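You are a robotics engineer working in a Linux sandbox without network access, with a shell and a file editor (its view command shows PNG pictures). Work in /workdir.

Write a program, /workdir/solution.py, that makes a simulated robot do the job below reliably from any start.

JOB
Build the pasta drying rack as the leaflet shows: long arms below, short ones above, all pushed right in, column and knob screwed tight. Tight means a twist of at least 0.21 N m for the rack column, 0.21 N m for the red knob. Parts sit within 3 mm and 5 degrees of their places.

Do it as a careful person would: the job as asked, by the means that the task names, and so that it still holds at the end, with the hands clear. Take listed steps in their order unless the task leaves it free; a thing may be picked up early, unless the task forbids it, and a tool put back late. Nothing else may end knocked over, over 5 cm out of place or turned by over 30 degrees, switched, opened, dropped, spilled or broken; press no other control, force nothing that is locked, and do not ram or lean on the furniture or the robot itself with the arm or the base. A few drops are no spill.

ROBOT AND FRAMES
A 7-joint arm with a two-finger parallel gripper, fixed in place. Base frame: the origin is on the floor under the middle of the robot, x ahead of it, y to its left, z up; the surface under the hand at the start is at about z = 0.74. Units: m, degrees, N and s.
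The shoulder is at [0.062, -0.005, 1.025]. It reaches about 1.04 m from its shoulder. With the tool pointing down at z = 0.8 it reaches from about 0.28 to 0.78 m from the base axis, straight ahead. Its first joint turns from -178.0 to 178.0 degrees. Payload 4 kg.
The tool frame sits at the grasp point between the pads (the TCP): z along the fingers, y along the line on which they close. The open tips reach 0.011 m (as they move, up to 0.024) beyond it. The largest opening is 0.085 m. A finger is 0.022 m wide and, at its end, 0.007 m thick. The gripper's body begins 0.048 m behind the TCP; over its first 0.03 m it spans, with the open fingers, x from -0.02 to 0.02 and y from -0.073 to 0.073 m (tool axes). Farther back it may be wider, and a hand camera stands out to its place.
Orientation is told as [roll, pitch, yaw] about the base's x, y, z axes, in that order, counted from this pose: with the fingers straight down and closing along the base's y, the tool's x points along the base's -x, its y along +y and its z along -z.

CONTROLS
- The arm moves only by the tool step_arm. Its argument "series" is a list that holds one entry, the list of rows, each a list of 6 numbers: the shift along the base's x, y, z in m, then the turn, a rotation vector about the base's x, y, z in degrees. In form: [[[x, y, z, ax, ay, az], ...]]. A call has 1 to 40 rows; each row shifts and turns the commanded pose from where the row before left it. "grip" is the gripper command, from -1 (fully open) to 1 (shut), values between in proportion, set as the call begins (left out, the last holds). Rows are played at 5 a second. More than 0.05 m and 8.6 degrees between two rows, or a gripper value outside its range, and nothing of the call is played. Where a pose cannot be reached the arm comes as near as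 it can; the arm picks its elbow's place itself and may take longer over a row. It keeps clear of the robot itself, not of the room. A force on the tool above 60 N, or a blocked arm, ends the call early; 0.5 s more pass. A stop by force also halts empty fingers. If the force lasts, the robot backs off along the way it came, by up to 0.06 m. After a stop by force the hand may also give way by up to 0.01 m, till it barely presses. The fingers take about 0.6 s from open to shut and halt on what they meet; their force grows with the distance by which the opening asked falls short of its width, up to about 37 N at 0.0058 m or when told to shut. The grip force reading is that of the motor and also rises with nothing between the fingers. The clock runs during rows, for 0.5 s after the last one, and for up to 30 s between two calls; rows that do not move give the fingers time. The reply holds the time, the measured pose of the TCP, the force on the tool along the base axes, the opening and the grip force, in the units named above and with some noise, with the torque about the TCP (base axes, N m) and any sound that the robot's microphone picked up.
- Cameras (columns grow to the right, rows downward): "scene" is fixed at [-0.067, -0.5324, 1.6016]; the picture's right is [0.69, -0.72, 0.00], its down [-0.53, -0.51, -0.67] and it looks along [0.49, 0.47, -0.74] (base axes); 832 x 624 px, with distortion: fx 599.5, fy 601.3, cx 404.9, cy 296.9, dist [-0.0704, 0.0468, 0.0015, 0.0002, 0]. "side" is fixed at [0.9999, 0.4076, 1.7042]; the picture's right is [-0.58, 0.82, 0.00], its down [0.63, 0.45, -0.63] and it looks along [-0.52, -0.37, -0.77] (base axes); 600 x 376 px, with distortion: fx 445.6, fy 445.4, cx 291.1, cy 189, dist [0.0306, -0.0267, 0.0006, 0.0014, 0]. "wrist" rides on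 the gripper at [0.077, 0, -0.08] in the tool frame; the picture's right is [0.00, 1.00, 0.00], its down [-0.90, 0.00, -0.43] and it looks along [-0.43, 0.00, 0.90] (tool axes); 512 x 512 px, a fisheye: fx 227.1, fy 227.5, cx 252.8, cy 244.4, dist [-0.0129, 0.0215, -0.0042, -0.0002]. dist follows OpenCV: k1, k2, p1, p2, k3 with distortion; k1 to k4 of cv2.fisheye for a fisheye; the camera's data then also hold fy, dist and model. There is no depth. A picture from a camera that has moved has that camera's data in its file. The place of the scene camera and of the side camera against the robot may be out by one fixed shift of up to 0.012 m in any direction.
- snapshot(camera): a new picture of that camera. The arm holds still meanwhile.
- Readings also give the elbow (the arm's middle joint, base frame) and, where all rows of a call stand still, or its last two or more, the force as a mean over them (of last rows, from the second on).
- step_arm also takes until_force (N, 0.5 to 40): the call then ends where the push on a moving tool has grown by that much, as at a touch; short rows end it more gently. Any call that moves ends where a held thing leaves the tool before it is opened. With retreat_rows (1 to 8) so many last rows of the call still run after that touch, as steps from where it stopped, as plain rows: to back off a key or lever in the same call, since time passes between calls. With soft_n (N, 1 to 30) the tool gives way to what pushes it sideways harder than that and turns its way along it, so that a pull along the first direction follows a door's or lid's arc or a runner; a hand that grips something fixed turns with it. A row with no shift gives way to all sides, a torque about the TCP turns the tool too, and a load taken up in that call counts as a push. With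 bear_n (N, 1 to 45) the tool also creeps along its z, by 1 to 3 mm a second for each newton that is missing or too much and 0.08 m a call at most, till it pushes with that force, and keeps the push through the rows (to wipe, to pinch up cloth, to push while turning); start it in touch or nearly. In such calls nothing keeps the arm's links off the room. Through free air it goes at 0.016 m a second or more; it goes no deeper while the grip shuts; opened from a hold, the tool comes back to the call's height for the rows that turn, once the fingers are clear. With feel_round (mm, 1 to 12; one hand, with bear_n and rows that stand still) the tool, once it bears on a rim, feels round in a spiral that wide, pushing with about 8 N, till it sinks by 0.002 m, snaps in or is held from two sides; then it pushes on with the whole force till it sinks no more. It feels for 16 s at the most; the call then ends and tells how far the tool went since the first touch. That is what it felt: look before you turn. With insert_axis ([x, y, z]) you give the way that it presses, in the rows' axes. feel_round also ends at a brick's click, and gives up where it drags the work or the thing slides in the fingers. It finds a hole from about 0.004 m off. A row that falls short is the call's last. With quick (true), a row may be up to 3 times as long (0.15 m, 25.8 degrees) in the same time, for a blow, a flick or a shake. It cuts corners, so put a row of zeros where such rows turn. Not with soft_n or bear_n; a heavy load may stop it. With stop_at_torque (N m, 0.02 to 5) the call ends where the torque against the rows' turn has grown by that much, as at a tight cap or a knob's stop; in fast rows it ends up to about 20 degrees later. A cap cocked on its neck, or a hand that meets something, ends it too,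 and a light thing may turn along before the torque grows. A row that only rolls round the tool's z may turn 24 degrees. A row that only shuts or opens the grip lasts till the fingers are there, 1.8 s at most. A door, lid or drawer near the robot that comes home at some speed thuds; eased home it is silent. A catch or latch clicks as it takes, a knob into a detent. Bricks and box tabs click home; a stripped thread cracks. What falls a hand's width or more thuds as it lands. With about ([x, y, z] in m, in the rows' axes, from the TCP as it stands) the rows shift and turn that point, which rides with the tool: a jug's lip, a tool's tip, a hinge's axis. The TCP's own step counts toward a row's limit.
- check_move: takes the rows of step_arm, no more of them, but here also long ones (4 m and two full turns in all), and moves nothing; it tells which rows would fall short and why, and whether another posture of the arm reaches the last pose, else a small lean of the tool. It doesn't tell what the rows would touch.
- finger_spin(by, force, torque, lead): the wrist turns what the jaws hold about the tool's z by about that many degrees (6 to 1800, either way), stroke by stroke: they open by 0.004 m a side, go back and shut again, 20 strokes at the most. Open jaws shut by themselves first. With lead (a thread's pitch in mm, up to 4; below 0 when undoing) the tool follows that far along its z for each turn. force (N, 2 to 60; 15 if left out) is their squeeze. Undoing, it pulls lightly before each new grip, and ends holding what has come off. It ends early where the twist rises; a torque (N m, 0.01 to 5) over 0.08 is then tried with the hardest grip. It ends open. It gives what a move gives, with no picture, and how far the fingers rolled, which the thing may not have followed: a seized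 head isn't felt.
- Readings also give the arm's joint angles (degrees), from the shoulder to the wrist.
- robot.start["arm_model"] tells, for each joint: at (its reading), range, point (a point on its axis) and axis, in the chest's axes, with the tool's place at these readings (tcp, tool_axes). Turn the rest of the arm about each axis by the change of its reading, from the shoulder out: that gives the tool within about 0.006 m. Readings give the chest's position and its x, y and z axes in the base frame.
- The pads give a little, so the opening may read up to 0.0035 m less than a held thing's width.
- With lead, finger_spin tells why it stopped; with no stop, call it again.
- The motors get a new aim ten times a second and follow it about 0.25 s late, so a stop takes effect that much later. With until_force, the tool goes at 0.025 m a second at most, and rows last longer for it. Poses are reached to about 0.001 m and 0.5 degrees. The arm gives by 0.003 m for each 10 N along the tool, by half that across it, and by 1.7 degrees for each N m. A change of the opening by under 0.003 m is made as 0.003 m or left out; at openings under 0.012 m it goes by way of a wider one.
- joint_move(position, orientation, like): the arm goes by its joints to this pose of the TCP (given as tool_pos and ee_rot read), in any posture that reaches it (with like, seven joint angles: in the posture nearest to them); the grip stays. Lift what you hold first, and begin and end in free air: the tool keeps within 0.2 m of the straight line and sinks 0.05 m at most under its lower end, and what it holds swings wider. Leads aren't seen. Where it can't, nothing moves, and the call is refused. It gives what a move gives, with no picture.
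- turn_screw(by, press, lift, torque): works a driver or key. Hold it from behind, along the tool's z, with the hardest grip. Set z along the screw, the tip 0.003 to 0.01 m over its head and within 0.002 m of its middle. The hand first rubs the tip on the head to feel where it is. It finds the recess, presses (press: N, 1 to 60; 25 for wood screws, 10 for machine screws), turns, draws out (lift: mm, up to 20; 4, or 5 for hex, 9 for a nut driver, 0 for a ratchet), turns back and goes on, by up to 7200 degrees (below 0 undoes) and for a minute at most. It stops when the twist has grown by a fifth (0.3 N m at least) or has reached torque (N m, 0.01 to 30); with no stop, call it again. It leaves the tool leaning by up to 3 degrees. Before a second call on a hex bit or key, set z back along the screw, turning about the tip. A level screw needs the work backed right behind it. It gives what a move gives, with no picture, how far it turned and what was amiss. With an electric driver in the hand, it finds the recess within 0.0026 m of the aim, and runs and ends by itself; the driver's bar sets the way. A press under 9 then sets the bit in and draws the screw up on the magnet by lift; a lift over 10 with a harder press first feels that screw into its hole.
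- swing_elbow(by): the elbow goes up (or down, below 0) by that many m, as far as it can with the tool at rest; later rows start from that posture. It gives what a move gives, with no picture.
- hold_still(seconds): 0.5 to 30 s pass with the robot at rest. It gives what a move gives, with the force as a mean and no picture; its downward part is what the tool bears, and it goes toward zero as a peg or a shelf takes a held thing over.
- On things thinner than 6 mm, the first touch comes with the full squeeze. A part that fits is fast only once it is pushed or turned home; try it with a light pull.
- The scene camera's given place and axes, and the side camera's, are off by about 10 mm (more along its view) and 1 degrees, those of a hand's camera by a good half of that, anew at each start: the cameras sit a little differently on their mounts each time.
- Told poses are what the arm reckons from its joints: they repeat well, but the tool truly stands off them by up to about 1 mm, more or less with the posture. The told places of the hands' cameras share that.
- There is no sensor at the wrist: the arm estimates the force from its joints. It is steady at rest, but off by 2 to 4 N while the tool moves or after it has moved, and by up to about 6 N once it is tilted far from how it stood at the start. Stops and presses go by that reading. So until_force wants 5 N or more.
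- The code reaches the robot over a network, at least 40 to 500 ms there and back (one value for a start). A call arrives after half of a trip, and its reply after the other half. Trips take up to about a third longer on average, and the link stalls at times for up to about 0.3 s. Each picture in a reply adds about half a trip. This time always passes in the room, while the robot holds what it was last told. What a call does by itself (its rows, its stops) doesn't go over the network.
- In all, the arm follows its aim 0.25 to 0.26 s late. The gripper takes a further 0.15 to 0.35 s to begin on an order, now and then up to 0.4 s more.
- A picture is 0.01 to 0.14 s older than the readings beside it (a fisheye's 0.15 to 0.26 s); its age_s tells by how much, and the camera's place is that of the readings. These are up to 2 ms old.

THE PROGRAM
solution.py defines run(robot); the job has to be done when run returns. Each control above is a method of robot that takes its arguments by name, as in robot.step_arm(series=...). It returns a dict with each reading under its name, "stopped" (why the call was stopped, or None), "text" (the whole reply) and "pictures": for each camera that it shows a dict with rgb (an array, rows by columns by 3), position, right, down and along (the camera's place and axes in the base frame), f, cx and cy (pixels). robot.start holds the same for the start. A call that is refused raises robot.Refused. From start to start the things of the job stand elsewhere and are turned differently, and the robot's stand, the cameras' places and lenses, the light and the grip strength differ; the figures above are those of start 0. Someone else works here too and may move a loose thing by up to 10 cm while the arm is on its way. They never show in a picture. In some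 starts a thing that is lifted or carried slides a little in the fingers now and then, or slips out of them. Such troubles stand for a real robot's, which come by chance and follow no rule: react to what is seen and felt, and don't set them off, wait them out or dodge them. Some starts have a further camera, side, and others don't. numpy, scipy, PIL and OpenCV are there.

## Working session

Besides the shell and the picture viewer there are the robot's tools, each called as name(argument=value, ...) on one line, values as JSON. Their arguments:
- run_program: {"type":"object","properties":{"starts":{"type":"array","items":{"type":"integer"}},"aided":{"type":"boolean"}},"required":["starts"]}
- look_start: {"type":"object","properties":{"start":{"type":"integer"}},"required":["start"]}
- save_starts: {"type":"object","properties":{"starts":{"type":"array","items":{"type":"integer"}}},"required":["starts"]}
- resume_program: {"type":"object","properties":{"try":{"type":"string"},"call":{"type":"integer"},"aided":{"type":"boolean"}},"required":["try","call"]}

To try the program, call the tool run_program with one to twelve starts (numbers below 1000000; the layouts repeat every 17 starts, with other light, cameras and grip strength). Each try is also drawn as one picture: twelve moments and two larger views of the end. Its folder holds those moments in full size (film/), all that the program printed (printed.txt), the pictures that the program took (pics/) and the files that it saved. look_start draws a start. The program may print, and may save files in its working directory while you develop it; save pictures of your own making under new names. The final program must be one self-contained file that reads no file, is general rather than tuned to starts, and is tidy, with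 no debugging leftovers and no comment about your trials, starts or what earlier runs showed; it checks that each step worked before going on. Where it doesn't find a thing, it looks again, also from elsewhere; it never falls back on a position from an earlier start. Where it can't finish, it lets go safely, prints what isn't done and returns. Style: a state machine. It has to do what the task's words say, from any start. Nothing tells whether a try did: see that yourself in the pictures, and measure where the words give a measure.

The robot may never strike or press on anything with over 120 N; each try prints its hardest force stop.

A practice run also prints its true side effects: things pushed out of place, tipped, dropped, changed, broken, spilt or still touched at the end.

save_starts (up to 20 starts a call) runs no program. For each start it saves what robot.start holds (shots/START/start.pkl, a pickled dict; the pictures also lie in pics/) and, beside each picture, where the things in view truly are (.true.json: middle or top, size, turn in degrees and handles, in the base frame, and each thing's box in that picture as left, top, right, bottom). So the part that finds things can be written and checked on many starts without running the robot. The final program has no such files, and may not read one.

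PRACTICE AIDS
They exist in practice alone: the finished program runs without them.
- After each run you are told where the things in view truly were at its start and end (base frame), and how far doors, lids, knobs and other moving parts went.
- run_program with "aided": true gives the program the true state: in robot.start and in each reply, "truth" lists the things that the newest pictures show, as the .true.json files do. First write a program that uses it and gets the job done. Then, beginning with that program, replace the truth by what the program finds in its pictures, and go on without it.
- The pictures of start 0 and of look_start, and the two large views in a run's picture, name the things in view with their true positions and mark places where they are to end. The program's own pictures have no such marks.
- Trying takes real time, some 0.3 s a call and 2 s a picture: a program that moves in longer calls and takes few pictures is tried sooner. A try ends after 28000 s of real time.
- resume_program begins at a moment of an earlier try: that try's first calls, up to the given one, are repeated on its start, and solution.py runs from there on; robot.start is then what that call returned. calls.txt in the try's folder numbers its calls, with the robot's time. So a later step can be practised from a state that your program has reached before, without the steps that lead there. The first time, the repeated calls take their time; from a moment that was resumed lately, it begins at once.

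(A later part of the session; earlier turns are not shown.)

```bash
cd /workdir; cat src/30_view.py
```

```text
# ---------------------------------------------------------------- pictures

WARM, RED, LIGHT = np.array([1.0, 0.0, -1.0]), np.array([1.0, -1.5, 0.5]), np.ones(3) / 3


class View:
    """One picture of the wrist camera, with the pose of the tool that took it."""

    def __init__(self, picture, hand):
        self.rgb = cv2.GaussianBlur(picture["rgb"].astype(np.float32), (0, 0), 0.6)
        self.haze = 0.15 * float(self.rgb[100:300, 100:400].mean())
        self.focal = np.array([picture["f"], picture["fy"]])
        self.middle = np.array([picture["cx"], picture["cy"]])
        self.dist = np.array(picture["dist"], float)
        left, _, right = np.linalg.svd(np.column_stack([picture["right"], picture["down"], picture["along"]]))
        self.told_p, self.told_rot = np.array(picture["position"], float), left @ right
        self.tool_rot = self.told_rot @ CAMERA_AXES.T
        self.tool_p, self.opening = self.told_p - self.tool_rot @ CAMERA_AT, hand.opening
        self.remount(hand.mount)

    def remount(self, mount):
        """Corrects the told pose by a shift (m) and a turn (rad) in the camera's own axes."""
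        self.p = self.told_p + self.told_rot @ mount[:3]
        self.rot = self.told_rot @ turn(np.degrees(mount[3:]))

    def project(self, points):
        c = (points - self.p) @ self.rot
        radius = np.maximum(np.hypot(c[..., 0], c[..., 1]), 1e-9)
        angle = np.arctan2(radius, c[..., 2])
        bent = angle * np.polyval(np.r_[self.dist[3::-1], 1.0], angle ** 2)
        return c[..., :2] * (bent / radius)[..., None] * self.focal + self.middle

    def colours_at(self, points):
        return self.colours(self.project(points))

    def colours(self, pixels):
        where = [pixels[..., 1], pixels[..., 0]]
        return np.stack([map_coordinates(self.rgb[..., k], where, order=1, mode="nearest") for k in range(3)], -1)

    def tone(self, colours, blend):
        """A blend of the channels, on a scale on which their differences hardly depend on the exposure."""
        return np.log((colours + self.haze) / (272 - colours)) @ blend

    def sees(self, points, margin=0.002):
        """Which points lie in the picture, away from the outline of the gripper."""
        eye = (self.p - self.tool_p) @ self.tool_rot
        rays = (points - self.tool_p) @ self.tool_rot - eye + 1e-9
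        tip, half = tip_reach(self.opening), self.opening / 2
        boxes = [(0.017, -0.075, 0.075, -0.15, -0.052),
                 (0.011, half, half + 0.010, tip - 0.04, tip),
                 (0.014, half, half + 0.020, tip - 0.05, tip - 0.018),
                 (0.020, min(half, 0.01), half + 0.035, -0.06, tip - 0.04)]
        free = np.linalg.norm(self.project(points) - self.middle, axis=-1) < 240
        for x, y0, y1, z0, z1 in boxes:
            for side in (1, -1):
                a = (np.array([-x - margin, side * (y0 - margin), z0]) - eye) / rays
                b = (np.array([x + margin, side * (y1 + margin), z1 + margin]) - eye) / rays
                enter, leave = np.minimum(a, b).max(-1), np.maximum(a, b).min(-1)
                free &= ~((enter < leave) & (leave > 0) & (enter < 1.5))
        return free

    def edges(self, points, tangents, normals, reach, blend):
        """Looks across an outline for the edge where the tone falls outward.

        Gives the edge's pixels, the outline's normals in the picture and the edge's strength.
        """
        pixels = self.project(points)
        along = unit(self.project(points + 1e-4 * tangents) - pixels)
        across = along[:, ::-1] * [1, -1]
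        across *= np.sign(((self.project(points + 1e-4 * normals) - pixels) * across).sum(1))[:, None]
        steps = np.arange(-reach - 3, reach + 3.01, 0.5)
        line = pixels[:, None] + steps[None, :, None] * across[:, None]
        profile = np.mean([self.colours(line + k * along[:, None]) for k in (-1, 0, 1)], 0)
        tone = self.tone(profile, blend)
        fall = (tone[:, 4:-8] - tone[:, 8:-4]) * np.exp(-0.5 * (steps[6:-6] / (1.2 * reach)) ** 2)
        each, best = np.arange(len(points)), fall.argmax(1) + 6
        glow = profile ** 1.6
        contrast = glow[each, best - 4] - glow[each, best + 4]
        near = (glow[each[:, None], best[:, None] + np.arange(-6, 7)] * contrast[:, None]).sum(2)
        slope = near[:, :-2] - near[:, 2:]
        peak = slope[:, 1:-1].argmax(1) + 1
        a, b, c = slope[each, peak - 1], slope[each, peak], slope[each, peak + 1]
        offset = steps[best] + 0.5 * (peak - 5 + np.clip(0.5 * (a - c) / np.minimum(a - 2 * b + c, -1e-6), -1, 1))
        return pixels + offset[:, None] * across, across, fall.max(1)


# ---------------------------------------------------------------- the parts

class Shape:
    """A turned part, in mm: its profile (height, radius), the tone that sets it off, and how high its axis lies."""

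    def __init__(self, name, profile, blend=WARM, count=1, lies=None, bore=None, rod=0):
        self.name, self.blend, self.count, self.lies = name, blend, count, lies and lies / 1000
        self.z, self.r = np.array(profile, float).T / 1000
        self.length, self.radius = self.z[-1], self.r.max()
        self.bore, self.extent = bore and bore / 1000, self.length + rod / 1000
        self.reversible = np.allclose(self.r, self.r[::-1])

    def outline(self, eye):
        """Points, tangents and outward normals of the silhouette that an eye sees, in the part's axes."""
        z, r = np.r_[0.0, self.z, self.length], np.r_[0.0, self.r, 0.0]
        faces = unit(np.column_stack([np.diff(z), -np.diff(r)]))
        distance, bearing = np.hypot(eye[0], eye[1]) + 1e-9, np.arctan2(eye[1], eye[0])
        pieces = []
        for j in range(1, len(z) - 1):
            if faces[j - 1, 0] * faces[j, 1] > faces[j - 1, 1] * faces[j, 0]:
                spokes = ring(int(np.clip(4200 * r[j], 32, 160)))
                facing = [faces[k, 0] * (spokes @ eye - r[j]) + faces[k, 1] * (eye[2] - z[j]) > 0 for k in (j - 1, j)]
                spokes = spokes[facing[0] != facing[1]]
                out = faces[j - 1] + faces[j]
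                pieces.append((spokes * r[j] + UP * z[j], np.cross(UP, spokes), spokes * out[0] + UP * out[1]))
            count = int(np.hypot(z[j + 1] - z[j], r[j + 1] - r[j]) / 0.0015)
            cosine = (r[j] - faces[j, 1] * (eye[2] - z[j]) / max(faces[j, 0], 1e-9)) / distance
            if count and abs(cosine) < 1:
                for side in (1, -1):
                    spoke = toward(np.degrees(bearing + side * np.arccos(cosine)))
                    a, b = spoke * r[j] + UP * z[j], spoke * r[j + 1] + UP * z[j + 1]
                    pieces.append((a + (np.arange(count)[:, None] + 0.5) / count * (b - a),
                                   np.tile(unit(b - a), (count, 1)),
                                   np.tile(spoke * faces[j, 0] + UP * faces[j, 1], (count, 1))))
        points, tangents, normals = (np.vstack(x) for x in zip(*pieces))
        shown = ~self.holds(points[:, None] + unit(eye - points)[:, None] * np.geomspace(0.002, 0.2, 24)[:, None],
                            -0.0003).any(1)
        return points[shown], tangents[shown], normals[shown]

    def holds(self, points, margin):
        radius = np.interp(points[..., 2], self.z, self.r, left=-1, right=-1)
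        return np.hypot(points[..., 0], points[..., 1]) < radius + margin


def ring(count):
    angles = np.linspace(0, 2 * np.pi, count, endpoint=False)
    return np.column_stack([np.cos(angles), np.sin(angles), 0 * angles])


def bevelled(radius, length, bevel):
    return [(0, radius - bevel), (bevel, radius), (length - bevel, radius), (length, radius - bevel)]


FOOT = Shape("marble foot", [(0, 89), (1, 90), (25.5, 90), (27, 88.5)], WARM + 0.3 * LIGHT)
COLLAR = Shape("collar", [(0, 27), (10.5, 27), (16, 19.2), (18, 13)], WARM - 0.5 * LIGHT, bore=4.2)
COLUMN = Shape("column", [(0, 14), (1, 15), (22, 15), (29, 13.6), (92, 13.6), (98, 14.8), (105, 14.8)],
               lies=15, rod=95)
LARGE_HUB = Shape("large hub", bevelled(29, 24, 1), WARM - 0.5 * LIGHT, bore=5.05)
SLEEVE = Shape("spacer sleeve", bevelled(13.45, 36, 0.5), bore=5.05)
SMALL_HUB = Shape("small hub", bevelled(24, 24, 1), WARM - 0.5 * LIGHT, bore=5.05)
KNOB = Shape("red knob", [(0, 10), (4.5, 10), (4.6, 12.5), (9, 16), (21, 16), (27, 13.2)], RED)
LONG_ARM = Shape("long arm", bevelled(6, 165, 1.2), count=6, lies=18)
SHORT_ARM = Shape("short arm", bevelled(6, 115, 1.2), count=4, lies=18)
SHAPES = [FOOT, COLLAR, COLUMN, LARGE_HUB, LONG_ARM, SLEEVE, SMALL_HUB, SHORT_ARM, KNOB]
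HUB_OF = {LONG_ARM: LARGE_HUB, SHORT_ARM: SMALL_HUB}


class Part:
    """A shape at a place: the middle of its base, and its axis."""

    def __init__(self, shape, base, axis=UP):
        self.shape, self.base, self.axis = shape, np.array(base, float), unit(np.array(axis, float))
        self.support = 0.0

    def at(self, length):
        return self.base + self.axis * length

    @property
    def centre(self):
        return self.at(self.shape.length / 2)

    @property
    def top(self):
        return self.at(self.shape.length)

    @property
    def lying(self):
        return abs(self.axis[2]) < 0.7

    def moved(self, shift, rot=np.eye(3)):
        return Part(self.shape, rot @ self.base + shift, rot @ self.axis)

    def reversed(self):
        return Part(self.shape, self.top, -self.axis)

    def distance(self, points):
        """How far points lie from the part, as seen from above."""
        run = flat(self.axis) * self.shape.extent
        share = np.clip(flat(points - self.base) @ run / (run @ run + 1e-12), 0, 1)
        return np.linalg.norm(flat(points - self.base) - share[..., None] * run, axis=-1) - self.shape.radius

    def gap(self, points):
        """How far points lie from the cylinder that encloses the part."""
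        along = (points - self.base) @ self.axis
        aside = np.linalg.norm(points - self.base - along[..., None] * self.axis, axis=-1)
        return np.maximum(aside - self.shape.radius, np.maximum(-along, along - self.shape.extent))

    def hides(self, eye, points):
        """Which points the part hides from an eye."""
        ray = points[:, None] + (eye - points)[:, None] * np.linspace(0.0, 0.95, 80)[:, None]
        return self.shape.holds((ray - self.base) @ frame_about(self.axis), 0.002).any(1)

    def sightings(self, view, reach, before=()):
        """Outline points, how their pixels answer to a shift, their misses (px) and whether an edge was there."""
        axes, shape = frame_about(self.axis), self.shape
        eye = (view.p - self.base) @ axes
        outlines = [shape.outline(eye) + (shape.blend,)]
        if shape.bore and reach < 6 and abs(eye[2]) - shape.length > 0.5 * np.hypot(eye[0], eye[1]):
            spokes, face = ring(32), UP * shape.length * (eye[2] > 0)
            outlines.append((spokes * shape.bore + face, np.cross(UP, spokes), spokes, -LIGHT))
        found = []
        for points, tangents, normals, blend in outlines:
            points = points @ axes.T + self.base
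            shown = view.sees(points)
            for other in before:
                shown &= ~other.hides(view.p, points)
            points = points[shown]
            edge, across, strength = view.edges(points, tangents[shown] @ axes.T, normals[shown] @ axes.T,
                                                reach, blend)
            pixels = view.project(points)
            slopes = [((view.project(points + 1e-5 * e) - pixels) * across).sum(1) / 1e-5 for e in np.eye(3)]
            found.append((points, np.column_stack(slopes), ((edge - pixels) * across).sum(1), strength > 0.08))
        return [np.concatenate(x) for x in zip(*found)]


def robust_solve(jacobian, misses, prior, pull, scale):
    """Least squares that pays little heed to stray edges; the rows of prior hold the step near pull."""
    step = np.zeros(jacobian.shape[1])
    for width in (4.0, 2.0, 1.4, 1.0, 1.0, 1.0):
        weight = 1.0 / (1 + ((misses - jacobian @ step) / (width * scale)) ** 2) ** 2 / (3 * scale) ** 2
        step = np.linalg.solve(jacobian.T @ (jacobian * weight[:, None]) + prior.T @ prior,
                               jacobian.T @ (misses * weight) + prior.T @ prior @ pull)
    return step


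def fit(views, guess, slack=(0.02, 0.02, 1e-5), sway=(0.001, 0.001, 0.001), axes=np.eye(3), reach=10, before=()):
    """Lays a part's outline onto the edges of the pictures.

    slack (m) and sway (degrees) tell how far it may shift along and turn about the given axes.
    Its support is then the share of the outline that lies on an edge.
    """
    prior = np.kron(np.eye(2), axes.T) / np.r_[slack, np.radians(sway)][:, None]
    part, gone = guess, np.zeros(6)
    for span in [r for r in (24, 16, 10, 10, 6, 4, 3, 2, 2) if r <= reach]:
        points, slopes, misses, seen = (np.concatenate(x) for x in zip(*(part.sightings(v, span, before)
                                                                         for v in views)))
        if seen.sum() < 12:
            return part.moved(0.0)
        jacobian = np.hstack([slopes, np.cross(points - part.centre, slopes)])
        step = robust_solve(jacobian[seen], misses[seen], prior, -gone, max(0.5, span / 4))
        rot = turn(np.degrees(step[3:]))
        part, gone = part.moved(part.centre - rot @ part.centre + step[:3], rot), gone + step
        part.support = float(np.mean(seen * np.exp(-0.5 * ((misses - jacobian @ step) / 0.8) ** 2)))
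    return part
```

```bash
cd /workdir; cat src/40_find.py src/50_grip.py
```

```text
# ---------------------------------------------------------------- finding things

class Plan:
    """A square of a level plane, as a grid of cells."""

    def __init__(self, middle, half, cell):
        self.corner, self.cell = np.array(middle) - [half, half, 0.0], cell
        steps = np.arange(int(2 * half / cell)) * cell
        self.points = self.corner + np.stack(np.meshgrid(steps, steps, 0.0, indexing="ij"), -1)[:, :, 0]

    def read(self, grid, points):
        cells = np.clip(np.rint((points - self.corner) / self.cell).astype(int), 0, len(grid) - 1)
        return grid[cells[..., 0], cells[..., 1]]

    def tones(self, view, blend):
        tones = view.tone(view.colours(view.project(self.points)), blend)
        return cv2.GaussianBlur(tones.astype(np.float32), (0, 0), 0.8)

    def distance_to(self, mask):
        return cv2.distanceTransform((~mask).astype(np.uint8), cv2.DIST_L2, 5) * self.cell

    def bare(self, view):
        """The cells that a picture shows, and those that are the table's top: wide even areas of the coldest tone."""
        seen = view.sees(self.points, 0.004) & (unit(view.p - self.points)[..., 2] > 0.42)
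        tone = np.where(seen, self.tones(view, WARM), np.float32(9))
        even = seen & (tone - cv2.erode(tone, np.ones((9, 9), np.uint8)) < 0.2)
        count, labels = cv2.connectedComponents((self.distance_to(~even) > 0.02).astype(np.uint8))
        level = np.percentile(tone[seen], 5)
        cold = np.isin(labels, [k for k in range(1, count) if np.median(tone[labels == k]) < level + 0.3])
        return seen, even & ((self.distance_to(cold) < 0.025) | (tone < level + 0.2))


class Room:
    """The table, the loose parts on it, and what the hand has to keep clear of: the rack, the leaflet, the wall."""

    def __init__(self, base):
        self.base, self.table = base, TABLE
        self.plan = Plan(base + [0.3, 0.0, self.table], 1.0, 0.006)
        self.to_tall = self.to_edge = self.to_taken = np.ones(self.plan.points.shape[:2])
        self.loose, self.rack = [], []

    def chart(self, views):
        """Maps the table's edge, what is taken up on it, and the big things that stand on it or behind it."""
        plan = self.plan
        looks, votes = np.sum([plan.bare(view) for view in views], axis=0)
        bare, wide = votes > 0, np.argwhere(plan.distance_to(2 * votes <= looks) > 0.03)[:, ::-1]
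        if not len(wide):
            raise Trouble("the table is not in sight")
        top = cv2.fillConvexPoly(np.zeros(bare.shape, np.uint8), cv2.convexHull(wide), 1) > 0
        top = plan.distance_to(top) < 0.035
        behind = np.any([plan.read(top, self.base + (plan.points - self.base) * share)
                         for share in np.linspace(0.2, 1, 30)], axis=0)
        depth = plan.distance_to(bare | ~behind)
        labels = cv2.connectedComponents((depth > 0.04).astype(np.uint8))[1]
        tall = (plan.distance_to(np.isin(labels, labels[depth > 0.125])) < 0.055) & ~bare
        self.to_tall, self.to_edge, self.to_taken = (plan.distance_to(x) for x in (tall, ~top, ~bare))

    def settled(self, part):
        """The part at the height at which it rests."""
        return part.moved(UP * (self.table + (part.shape.lies or 0.0) - part.base[2]))

    def usable(self, points):
        return (self.plan.read(self.to_edge, points) > 0) & (self.plan.read(self.to_tall, points) > 0)

    def clearance(self, points, low):
        """How far points are from the tall things, from the rack and, with low, from the layer of loose parts."""
        height = points[..., 2] - self.table
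        gap = np.maximum(self.plan.read(self.to_tall, points) + 0.4 * np.minimum(height, TALL), height - TALL)
        return np.min([gap, *([height - LOW] if low else []), *(part.gap(points) for part in self.rack)], axis=0)

    def space_round(self, part):
        """A map of the distance to whatever else than this part is on the table."""
        points = self.plan.points
        taken = (self.to_taken == 0) & (self.to_edge > 0) & (part.distance(points) > 0.015)
        for other in self.loose + self.rack[:1]:
            if other is not part:
                taken |= other.distance(points) < 0.002
        return self.plan.distance_to(taken)


def standing_match(plan, tone, places, view, shape):
    """How much a part standing at each place would stand out from its surroundings."""
    smear = flat(places - view.p)[:, None] * shape.length / 2 / (view.p[2] - places[0, 2])
    spokes = ring(16)
    inner = places[:, None] + spokes * 0.7 * shape.radius
    outer = places[:, None] + spokes * (shape.radius + 0.006) + smear * np.sign((spokes * smear).sum(2, keepdims=True))
    inner, outer = np.sort(plan.read(tone, inner)), np.sort(plan.read(tone, outer))
    return (inner[:, 3] + inner.mean(1) - outer[:, -6] - outer.mean(1)) / 2


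def lying_match(plan, tone, places, shape, heading):
    """How much a part lying at each place with this heading would stand out from its surroundings."""
    along, aside, width = toward(heading), toward(heading + 90), shape.radius - 0.005
    spine = np.outer(np.linspace(-1, 1, 9), along) * (shape.length / 2 - 0.007)
    sides = np.vstack([spine + aside * side * (1.4 * shape.radius + 0.004) for side in (1, -1)])
    ends = np.outer([-1, -1, 1, 1], along) * (shape.length / 2 + 0.008) + np.outer([-1, 1, -1, 1], aside) * width
    inner, sides, ends = (plan.read(tone, places[:, None] + x) for x in (spine, sides, ends))
    return (inner.min(1) + inner.mean(1)) / 2 - np.maximum(np.sort(sides)[:, -6], np.sort(ends)[:, -2])


def proposals(view, shape, room, taken):
    """Places on the table at which the picture may show a part of this shape, the likeliest first."""
    height = room.table + (shape.lies or shape.length / 2)
    spread = 1.1 * (view.p[2] - height)
    plan = Plan(at_height(view.p, height), spread + 0.1, 0.002)
    places = plan.points[::2, ::2].reshape(-1, 3)
    places = places[(np.linalg.norm(flat(places - view.p), axis=1) < spread) & room.usable(places)]
    for part in taken:
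        places = places[part.distance(places) > 0.006]
    places = places[view.sees(places)]
    if not len(places):
        return []
    tone = plan.tones(view, shape.blend)
    tone = np.clip(tone - np.percentile(plan.read(tone, places), 30), 0.0, 1.2)
    places = places[plan.read(cv2.dilate(tone, np.ones((5, 5), np.uint8)), places) > 0.25]
    if not len(places):
        return []
    if shape.lies:
        headings = np.arange(0, 180, 3)
        matches = np.array([lying_match(plan, tone, places, shape, heading) for heading in headings])
        match, axes = matches.max(0), np.array([toward(heading) for heading in headings])[matches.argmax(0)]
    else:
        match, axes = standing_match(plan, tone, places, view, shape), np.tile(UP, (len(places), 1))
    found = []
    while len(found) < shape.count + 3 and match.max() > 0.25:
        best = match.argmax()
        found.append((Part(shape, places[best] - axes[best] * shape.length / 2, axes[best]), match[best]))
        match[np.linalg.norm(places - places[best], axis=1) < 0.02] = 0
    return found


def lay_on(view, guess, reach, height=1e-5):
    """Fits a part that stands or lies on a level top."""
    return fit([view], guess, (0.02, 0.02, height), (0.001, 0.001, 5 if guess.shape.lies else 0.001), reach=reach)


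def rod_first(view, column):
    """The column turned so that its axis points to the end at which the picture shows the rod."""
    def rod_tone(part):
        spine = part.base + np.outer(np.linspace(0.12, 0.18, 14), part.axis)
        lanes = spine[:, None] + np.outer(np.arange(-9, 10) * 0.002, np.cross(UP, part.axis))
        tones = view.tone(view.colours(view.project(lanes)), WARM)
        return np.median(tones[:, 5:-5] - np.maximum(tones[:, :-10], tones[:, 10:]), axis=0).max()
    return max(column, Part(COLUMN, column.top, -column.axis), key=rod_tone)


def find_parts(views, room, wanted, taken=()):
    """The loose parts that the pictures show; wanted lists a shape once for each part of it."""
    found, wanted = [], list(wanted)
    for kinds in ([FOOT], [LONG_ARM], [SHORT_ARM], [COLUMN], [KNOB], [COLLAR, LARGE_HUB, SMALL_HUB], [SLEEVE]):
        ranked = []
        for shape, view in product([shape for shape in kinds if shape in wanted], views):
            for guess, match in proposals(view, shape, room, [*taken, *found]):
                part = lay_on(view, guess, 6, height=0.003)
                if shape is COLUMN:
                    part = lay_on(view, rod_first(view, part), 4, height=0.003)
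                slant = norm(flat(part.centre - view.p)) / (view.p[2] - room.table)
                ranked.append((part.support * min(1.0, match / 0.6) - 0.1 * slant, room.settled(part)))
        for worth, part in sorted(ranked, key=lambda entry: -entry[0]):
            if worth > 0.3 and part.shape in wanted and all(other.distance(part.centre) > 0.006 for other in found):
                found.append(part)
                wanted.remove(part.shape)
    return found


def fit_mount(views, parts, mount, reach):
    """Finds how the camera truly sits on the hand, and the table's height, from several views of standing parts."""
    parts, rise = list(parts), 0.0
    prior = np.diag(1 / np.r_[[0.006] * 3, [0.012] * 3, 0.002, [0.03] * 2 * len(parts)])
    for span in [r for r in (16, 16, 10, 6, 6, 4, 3, 2, 2) if r <= reach]:
        rows, misses = [], []
        for view in views:
            view.remount(mount)
            for k, part in enumerate(parts):
                if angle_between(view.p - part.centre, UP) > 55:
                    continue
                points, slopes, miss, seen = part.sightings(view, span)
                own = np.kron(np.eye(len(parts))[k], slopes[:, :2])
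                row = np.hstack([-slopes @ view.rot, -np.cross(points - view.p, slopes) @ view.rot, slopes[:, 2:], own])
                rows.append(row[seen])
                misses.append(miss[seen])
        step = robust_solve(np.vstack(rows), np.concatenate(misses), prior,
                            np.r_[-mount, -rise, np.zeros(2 * len(parts))], max(0.6, span / 3))
        mount, rise = mount + step[:6], rise + step[6]
        parts = [part.moved(np.r_[shift, step[6]]) for part, shift in zip(parts, step[7:].reshape(-1, 2))]
    return mount, parts


# ---------------------------------------------------------------- grips

class Grip:
    """A way to take a part: the tool's heading (for a lying part, against its axis), lean and roll.

    A lying part is taken at the given length from its base, where it has the given width.
    """

    def __init__(self, heading, lean, roll=0.0, length=None, width=None):
        self.heading, self.lean, self.roll, self.length, self.width = heading, lean, roll, length, width

    def span(self, part):
        return self.width or 2 * part.shape.radius

    def opening(self, part):
        return min(self.span(part) + (0.010 if self.span(part) < 0.02 else 0.020), FULL_OPENING)

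    def pose(self, part, table):
        if self.length is None:
            rot = tool_frame(self.heading, self.lean)
            return part.base + UP * 0.004 - low_corner(rot, self.span(part)), rot
        rot = tool_frame(heading_of(part.axis) + self.heading, self.lean, self.roll)
        hang = 0.011 * abs(rot[2, 0]) + (self.opening(part) / 2 + 0.007) * abs(rot[2, 1])
        depth = min((part.base[2] - table - 0.003 - hang) / -rot[2, 2], 0.007)
        return part.at(self.length) + rot[:, 2] * (depth - tip_reach(self.span(part))), rot

    def hover(self, part, table):
        p, rot = self.pose(part, table)
        return p + UP * 0.04, rot

    def fingers(self, part, table):
        """The outer corners of the open fingers."""
        p, rot = self.pose(part, table)
        half, tip = self.opening(part) / 2, tip_reach(self.opening(part))
        steps = ((0.011, 0.008, 0.0), (0.014, 0.018, 0.02), (0.02, 0.033, 0.042))
        return p + np.array([(a * x, b * (half + y), tip - z) for x, y, z in steps
                             for a, b in product((-1, 0, 1), (-1, 1))]) @ rot.T


ERECTING_GRIPS = [Grip(180, lean, roll, 0.06, 0.0275) for lean in (45, 32) for roll in (0, -12, 12)]
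ROD_GRIPS = [Grip(heading, lean, roll, 0.122, 0.0095) for heading in (0, 180) for lean in (0, 20, 40)
             for roll in (0, -15, 15, -30, 30)]


def standing_grips(shape):
    """Grips from all sides; they lean far enough for the rod to pass the palm."""
    leans = (40, 50) if shape in (LARGE_HUB, SLEEVE) else (30, 45, 10, -15)
    return [Grip(heading, lean) for lean in leans for heading in range(0, 360, 10)]


def arm_grips(shape):
    """Grips with the camera toward either end; that end goes into the hub."""
    ahead = 0.1 if shape is LONG_ARM else 0.063
    return [Grip(heading, lean, roll, ahead if heading else shape.length - ahead)
            for heading in (0, 180) for lean in (20, 8) for roll in (0, -12, 12, -22, 22)]
```

```bash
cd /workdir; sed -n 1,260p src/60_job.py
```

```text
# ---------------------------------------------------------------- the job

SEAT = {COLLAR: 0.027, COLUMN: 0.045, LARGE_HUB: 0.150, SLEEVE: 0.174, SMALL_HUB: 0.210, KNOB: 0.234}
STUD_TOP, ROD_TOP = 0.057, 0.245
SOCKET_DEPTH = 0.017
PITCH = 1.25


class Job:
    """The state machine: each state does one step, checks it and gives the next state."""

    def __init__(self, robot):
        self.hand = Hand(robot)
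        self.room = self.hand.room
        self.rounds = 0
        self.station = None

    @property
    def foot(self):
        return self.room.rack[0]

    def on_rack(self, shape):
        return [part for part in self.room.rack if part.shape is shape]

    def missing(self, known=()):
        """The shapes of the parts that are neither on the rack nor among the known ones."""
        left = Counter({shape: shape.count for shape in SHAPES})
        return list((left - Counter(part.shape for part in [*self.room.rack, *known])).elements())

    def seated(self, shape):
        return Part(shape, self.foot.base + UP * SEAT[shape])

    # ------------------------------------------------------------ looking

    def look_over_table(self):
        """Pictures from above the whole table, from other places each time."""
        hand, room = self.hand, self.room
        radius, lean, offset = ((0.46, 25, 0), (0.56, 20, 13), (0.36, 15, -13))[self.rounds % 3]
        self.rounds += 1
        bearings = np.array([70, 43, 16, -11, -38]) + offset
        hand.open_to(FULL_OPENING)
        views = []
        for bearing in bearings if hand.arm.bearing(hand.p) > 16 else bearings[::-1]:
            hand.travel(room.base + toward(bearing) * radius + UP * (room.table + 0.34), tool_frame(bearing, lean))
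            views.append(hand.look())
        return views

    def look_at(self, place, distance):
        def pose(heading, lean):
            rot = tool_frame(heading, lean)
            return place - rot[:, 2] * distance - rot @ CAMERA_AT, rot
        best = max(product(range(0, 360, 20), (0, 15, 30)), key=lambda way: self.hand.ease([pose(*way)]) - 0.2 * way[1])
        self.hand.travel(*pose(*best))
        return self.hand.look()

    def look_again(self, place):
        """Looks down on a place where things may have changed, and renews what is known of the parts round it."""
        self.hand.open_to(FULL_OPENING)
        view = self.look_at(at_height(place, self.room.table), 0.33)
        kept = [part for part in self.room.loose if norm(flat(part.centre - place)) > 0.16]
        self.room.loose = kept + find_parts([view], self.room, self.missing(kept), kept + self.room.rack[:1])
        say("look again", mm(place), [(p.shape.name, mm(p.centre)) for p in self.room.loose[len(kept):]])  # DEV

    def locate(self, shape):
        """The loose part of this shape that is nearest to the rack; it is searched for if none is known."""
        for _ in range(4):
            known = [part for part in self.room.loose if part.shape is shape]
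            if known:
                return min(known, key=lambda part: norm(flat(part.centre - self.foot.base)))
            self.room.loose = find_parts(self.look_over_table(), self.room, self.missing(), self.room.rack[:1])
        raise Trouble("the %s is nowhere to be seen" % shape.name)

    def centre_rack(self, place):
        shift = flat(place - self.foot.base)
        self.room.rack = [part.moved(shift) for part in self.room.rack]

    def sight_foot(self, view):
        """Checks that the foot stands where it stood; if not, the known rack is shifted with it."""
        seen = fit([view], self.foot, reach=10, before=[self.hand.held] if self.hand.load else [])
        say(" foot", mm(seen.base - self.foot.base), round(seen.support, 2))  # DEV
        if seen.support >= 0.4 and norm(seen.base - self.foot.base) < 0.004:
            if len(self.room.rack) == 1:
                self.centre_rack(seen.base)
            return True
        if seen.support < 0.4:
            found = (find_parts([view], self.room, [FOOT])
                     or find_parts([self.look_at(self.foot.base, 0.48)], self.room, [FOOT]))
            if not found:
                raise Trouble("the foot is not in sight")
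            seen = found[0]
        self.centre_rack(seen.base)
        return False

    def view_of_rack(self, pose):
        """A picture from a pose that depends on where the rack stands."""
        for _ in range(3):
            self.hand.travel(*pose())
            view = self.hand.look()
            if self.sight_foot(view):
                return view
        raise Trouble("the foot's place is unclear")

    # ------------------------------------------------------------ taking and leaving

    def rate(self, part, grip, space):
        """How good a grip is: the arm's ease, less what the fingers lack of free space."""
        table, fingers = self.room.table, grip.fingers(part, self.room.table)
        free = np.min(np.maximum(self.room.plan.read(space, fingers), fingers[:, 2] - table - LOW))
        cramped = 0.0 if part.shape.count > 1 else 1500 * max(0.015 - free, 0.0)
        return self.hand.ease([grip.pose(part, table), grip.hover(part, table)]) - cramped

    def best_grip(self, part, grips):
        """The best of these grips and its rating; the first in the list is the usual way to lean."""
        space = self.room.space_round(part)
        return max(((grip, self.rate(part, grip, space) - 0.4 * abs(grip.lean - grips[0].lean) - 0.4 * abs(grip.roll))
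                    for grip in grips), key=lambda entry: entry[1])

    def take(self, part, grip):
        """Looks at a loose part from close by, grips it and lifts it."""
        hand, table = self.hand, self.room.table
        say("take", part.shape.name, mm(part.centre), vars(grip))  # DEV
        hand.open_to(grip.opening(part))
        hand.travel(*grip.hover(part, table))
        seen = lay_on(hand.look(), part, 16)
        say(" seen", mm(seen.centre - part.centre), round(seen.support, 2))  # DEV
        if seen.support < 0.4:
            self.look_again(part.centre)
            raise Trouble("the %s is not where it was seen" % part.shape.name)
        p, rot = hand.source = grip.pose(seen, table)
        hand.go(p + UP * 0.03, rot, within=0.001)
        hand.move(p, step=0.01, until_force=12)
        if hand.p[2] < p[2] + 0.003:
            hand.open_to(0.0)
        say(" gripped", hand.opening, mm(hand.p - p), hand.force)  # DEV
        if abs(hand.opening - grip.span(part)) > 0.004:
            hand.open_to(grip.opening(part))
            hand.go(p + UP * 0.05)
            self.look_again(part.centre)
            raise Trouble("the fingers did not close on the %s" % part.shape.name)
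        self.room.loose.remove(part)
        hand.hold(seen)
        hand.load.base[1], hand.load.axis = 0.0, unit(hand.load.axis * [1, 0, 1])
        hand.go(hand.aim_p + UP * 0.04, step=0.02)

    def release(self, room=0.016):
        load, self.hand.load = self.hand.load, None
        self.hand.open_to(self.hand.opening + room)
        return load.moved(self.hand.p, self.hand.rot)

    def put_down(self, p, rot):
        """Sets the held part down on the table, with the tool at this pose."""
        hand = self.hand
        hand.travel(p + UP * 0.05, rot)
        hand.move(p - UP * 0.001, step=0.01, until_force=6)
        part = self.release(0.01)
        hand.go(hand.aim_p + UP * 0.05)
        self.room.loose.append(self.room.settled(part))
        self.look_again(part.centre)

    def measure_load(self, view):
        """Fits the held part anew: it may have slid or tilted between the pads."""
        hand, was = self.hand, self.hand.held
        seen = fit([view], was, (0.004, 0.0007, 0.004), (0.3, 6.0, 0.3), hand.rot, reach=24)
        say(" in hand", mm((seen.base - was.base) @ hand.rot), mm((seen.top - was.top) @ hand.rot), round(angle_between(seen.axis, was.axis), 1), round(seen.support, 2), "err", err(was), err(seen))  # DEV
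        if seen.support > 0.35:
            hand.hold(seen)

    def upright(self, heading, place):
        """The pose of the tool that stands the held part upright on a place."""
        load = self.hand.load
        rot = tool_frame(heading, 0)
        rot = turn_onto(rot @ load.axis, UP) @ rot
        return place - rot @ load.base, rot

    # ------------------------------------------------------------ the states

    def survey(self):
        """Maps the table, finds the parts and learns how the camera sits on the hand."""
        hand, room = self.hand, self.room
        room.rack = []
        views = self.look_over_table()
        room.chart(views)
        standing = [part for part in find_parts(views, room, SHAPES) if not part.shape.lies]
        if len(standing) < 4:
            raise Trouble("too few of the parts are in sight")
        hand.mount, standing = fit_mount(views, standing, hand.mount, 6)
        room.table = standing[0].base[2]
        room.rack = [part for part in standing if part.shape is FOOT]
        mark = max((part for part in standing if part.shape in (COLLAR, LARGE_HUB, SMALL_HUB)),
                   key=lambda part: min(hand.ease([pose]) for pose in self.poses_round(part)))
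        near = []
        for pose in self.poses_round(mark):
            hand.travel(*pose)
            near.append(hand.look())
        mount, fitted = fit_mount(views + near, standing, hand.mount, 16)
        mark = fitted[standing.index(mark)]
        say("mount", mm(mount[:3]), np.degrees(mount[3:]).round(2), "table", mm(mark.base), [round(lay_on(view, mark, 2).support, 2) for view in near])  # DEV
        if min(lay_on(view, mark, 2).support for view in near) < 0.45:
            raise Trouble("the %s did not stay in its place" % mark.shape.name)
        hand.mount, room.table, room.rack = mount, mark.base[2], []
        room.chart(views)
        parts = find_parts(views, room, self.missing())
        room.rack, room.loose = ([part for part in parts if (part.shape is FOOT) == foot] for foot in (True, False))
        say("found", len(parts), "missing", [shape.name for shape in self.missing(room.loose)])  # DEV
        if not room.rack:
            raise Trouble("the foot is not in sight")
        return self.fetch

    def poses_round(self, part):
        """Poses from which the camera sees a part near by, from several sides and in several corners of its picture."""
        bearing, poses = self.hand.arm.bearing(part.base), []
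        for heading, lean, distance, ray in ((100, 0, 0.25, (0, -10)), (100, 0, 0.14, (0, -25)), (30, 10, 0.14, (30, -20)),
                                             (-50, 40, 0.15, (0, -40)), (-100, 15, 0.16, (-30, -20))):
            rot = tool_frame(bearing + heading, lean)
            p = part.top - rot @ turn([*ray, 0]) @ UP * distance - rot @ CAMERA_AT
            poses.append((at_height(p, max(p[2], self.room.table + 0.075)), rot))
        return poses

    def fetch(self):
        """Takes the part that the leaflet wants next."""
        shape = self.missing()[0]
        part = self.locate(shape)
        grips = ERECTING_GRIPS if shape is COLUMN else arm_grips(shape) if shape.lies else standing_grips(shape)
        grip, rating = self.best_grip(part, grips)
        say("rating", round(rating, 1))  # DEV
        if shape is COLUMN and rating < 3:
            return self.bring_column
        self.take(part, grip)
        return self.stand_column if shape is COLUMN else self.plug if shape.lies else self.stack

    def stack(self):
        """Slides the held part over the stud or the rod, down to its seat."""
        hand, shape = self.hand, self.hand.load.shape
        tip, back = (STUD_TOP, 0.13) if shape is COLLAR else (ROD_TOP, 0.09)

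        def over(heading, height, back=0.0):
            return self.upright(heading, self.foot.base + UP * height - toward(heading) * back)
        heading = max(range(0, 360, 15), key=lambda heading: hand.ease(
            [over(heading, tip + 0.04, back), over(heading, tip + 0.02), over(heading, SEAT[shape])]))
        view = self.view_of_rack(lambda: over(heading, tip + 0.04, back))
        self.measure_load(view)
        hand.go(*over(heading, tip + 0.025))
        hand.go(*over(heading, tip + 0.004), within=0.0005, point=hand.load.base)
        ckpt(self, shape.name + " over")  # DEV
        self.lower(SEAT[shape] + (0.004 if shape is KNOB else 0.0), tip)
        self.release()
        self.room.rack.append(self.seated(shape))
        hand.go(hand.aim_p - toward(heading) * 0.07 + UP * 0.02)
        seen = fit([hand.look()], self.seated(shape), (0.002, 0.002, 0.01), reach=10)
        say(" seated", mm(seen.base - self.seated(shape).base), round(seen.support, 2))  # DEV
        if seen.support > 0.5:
            self.centre_rack(seen.base)
        return self.screw_knob if shape is KNOB else self.fetch

    def lower(self, seat, tip):
        """Lowers the held part until its base is at that height, feeling for the way where it catches."""
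        hand = self.hand
        for _ in range(4):
```

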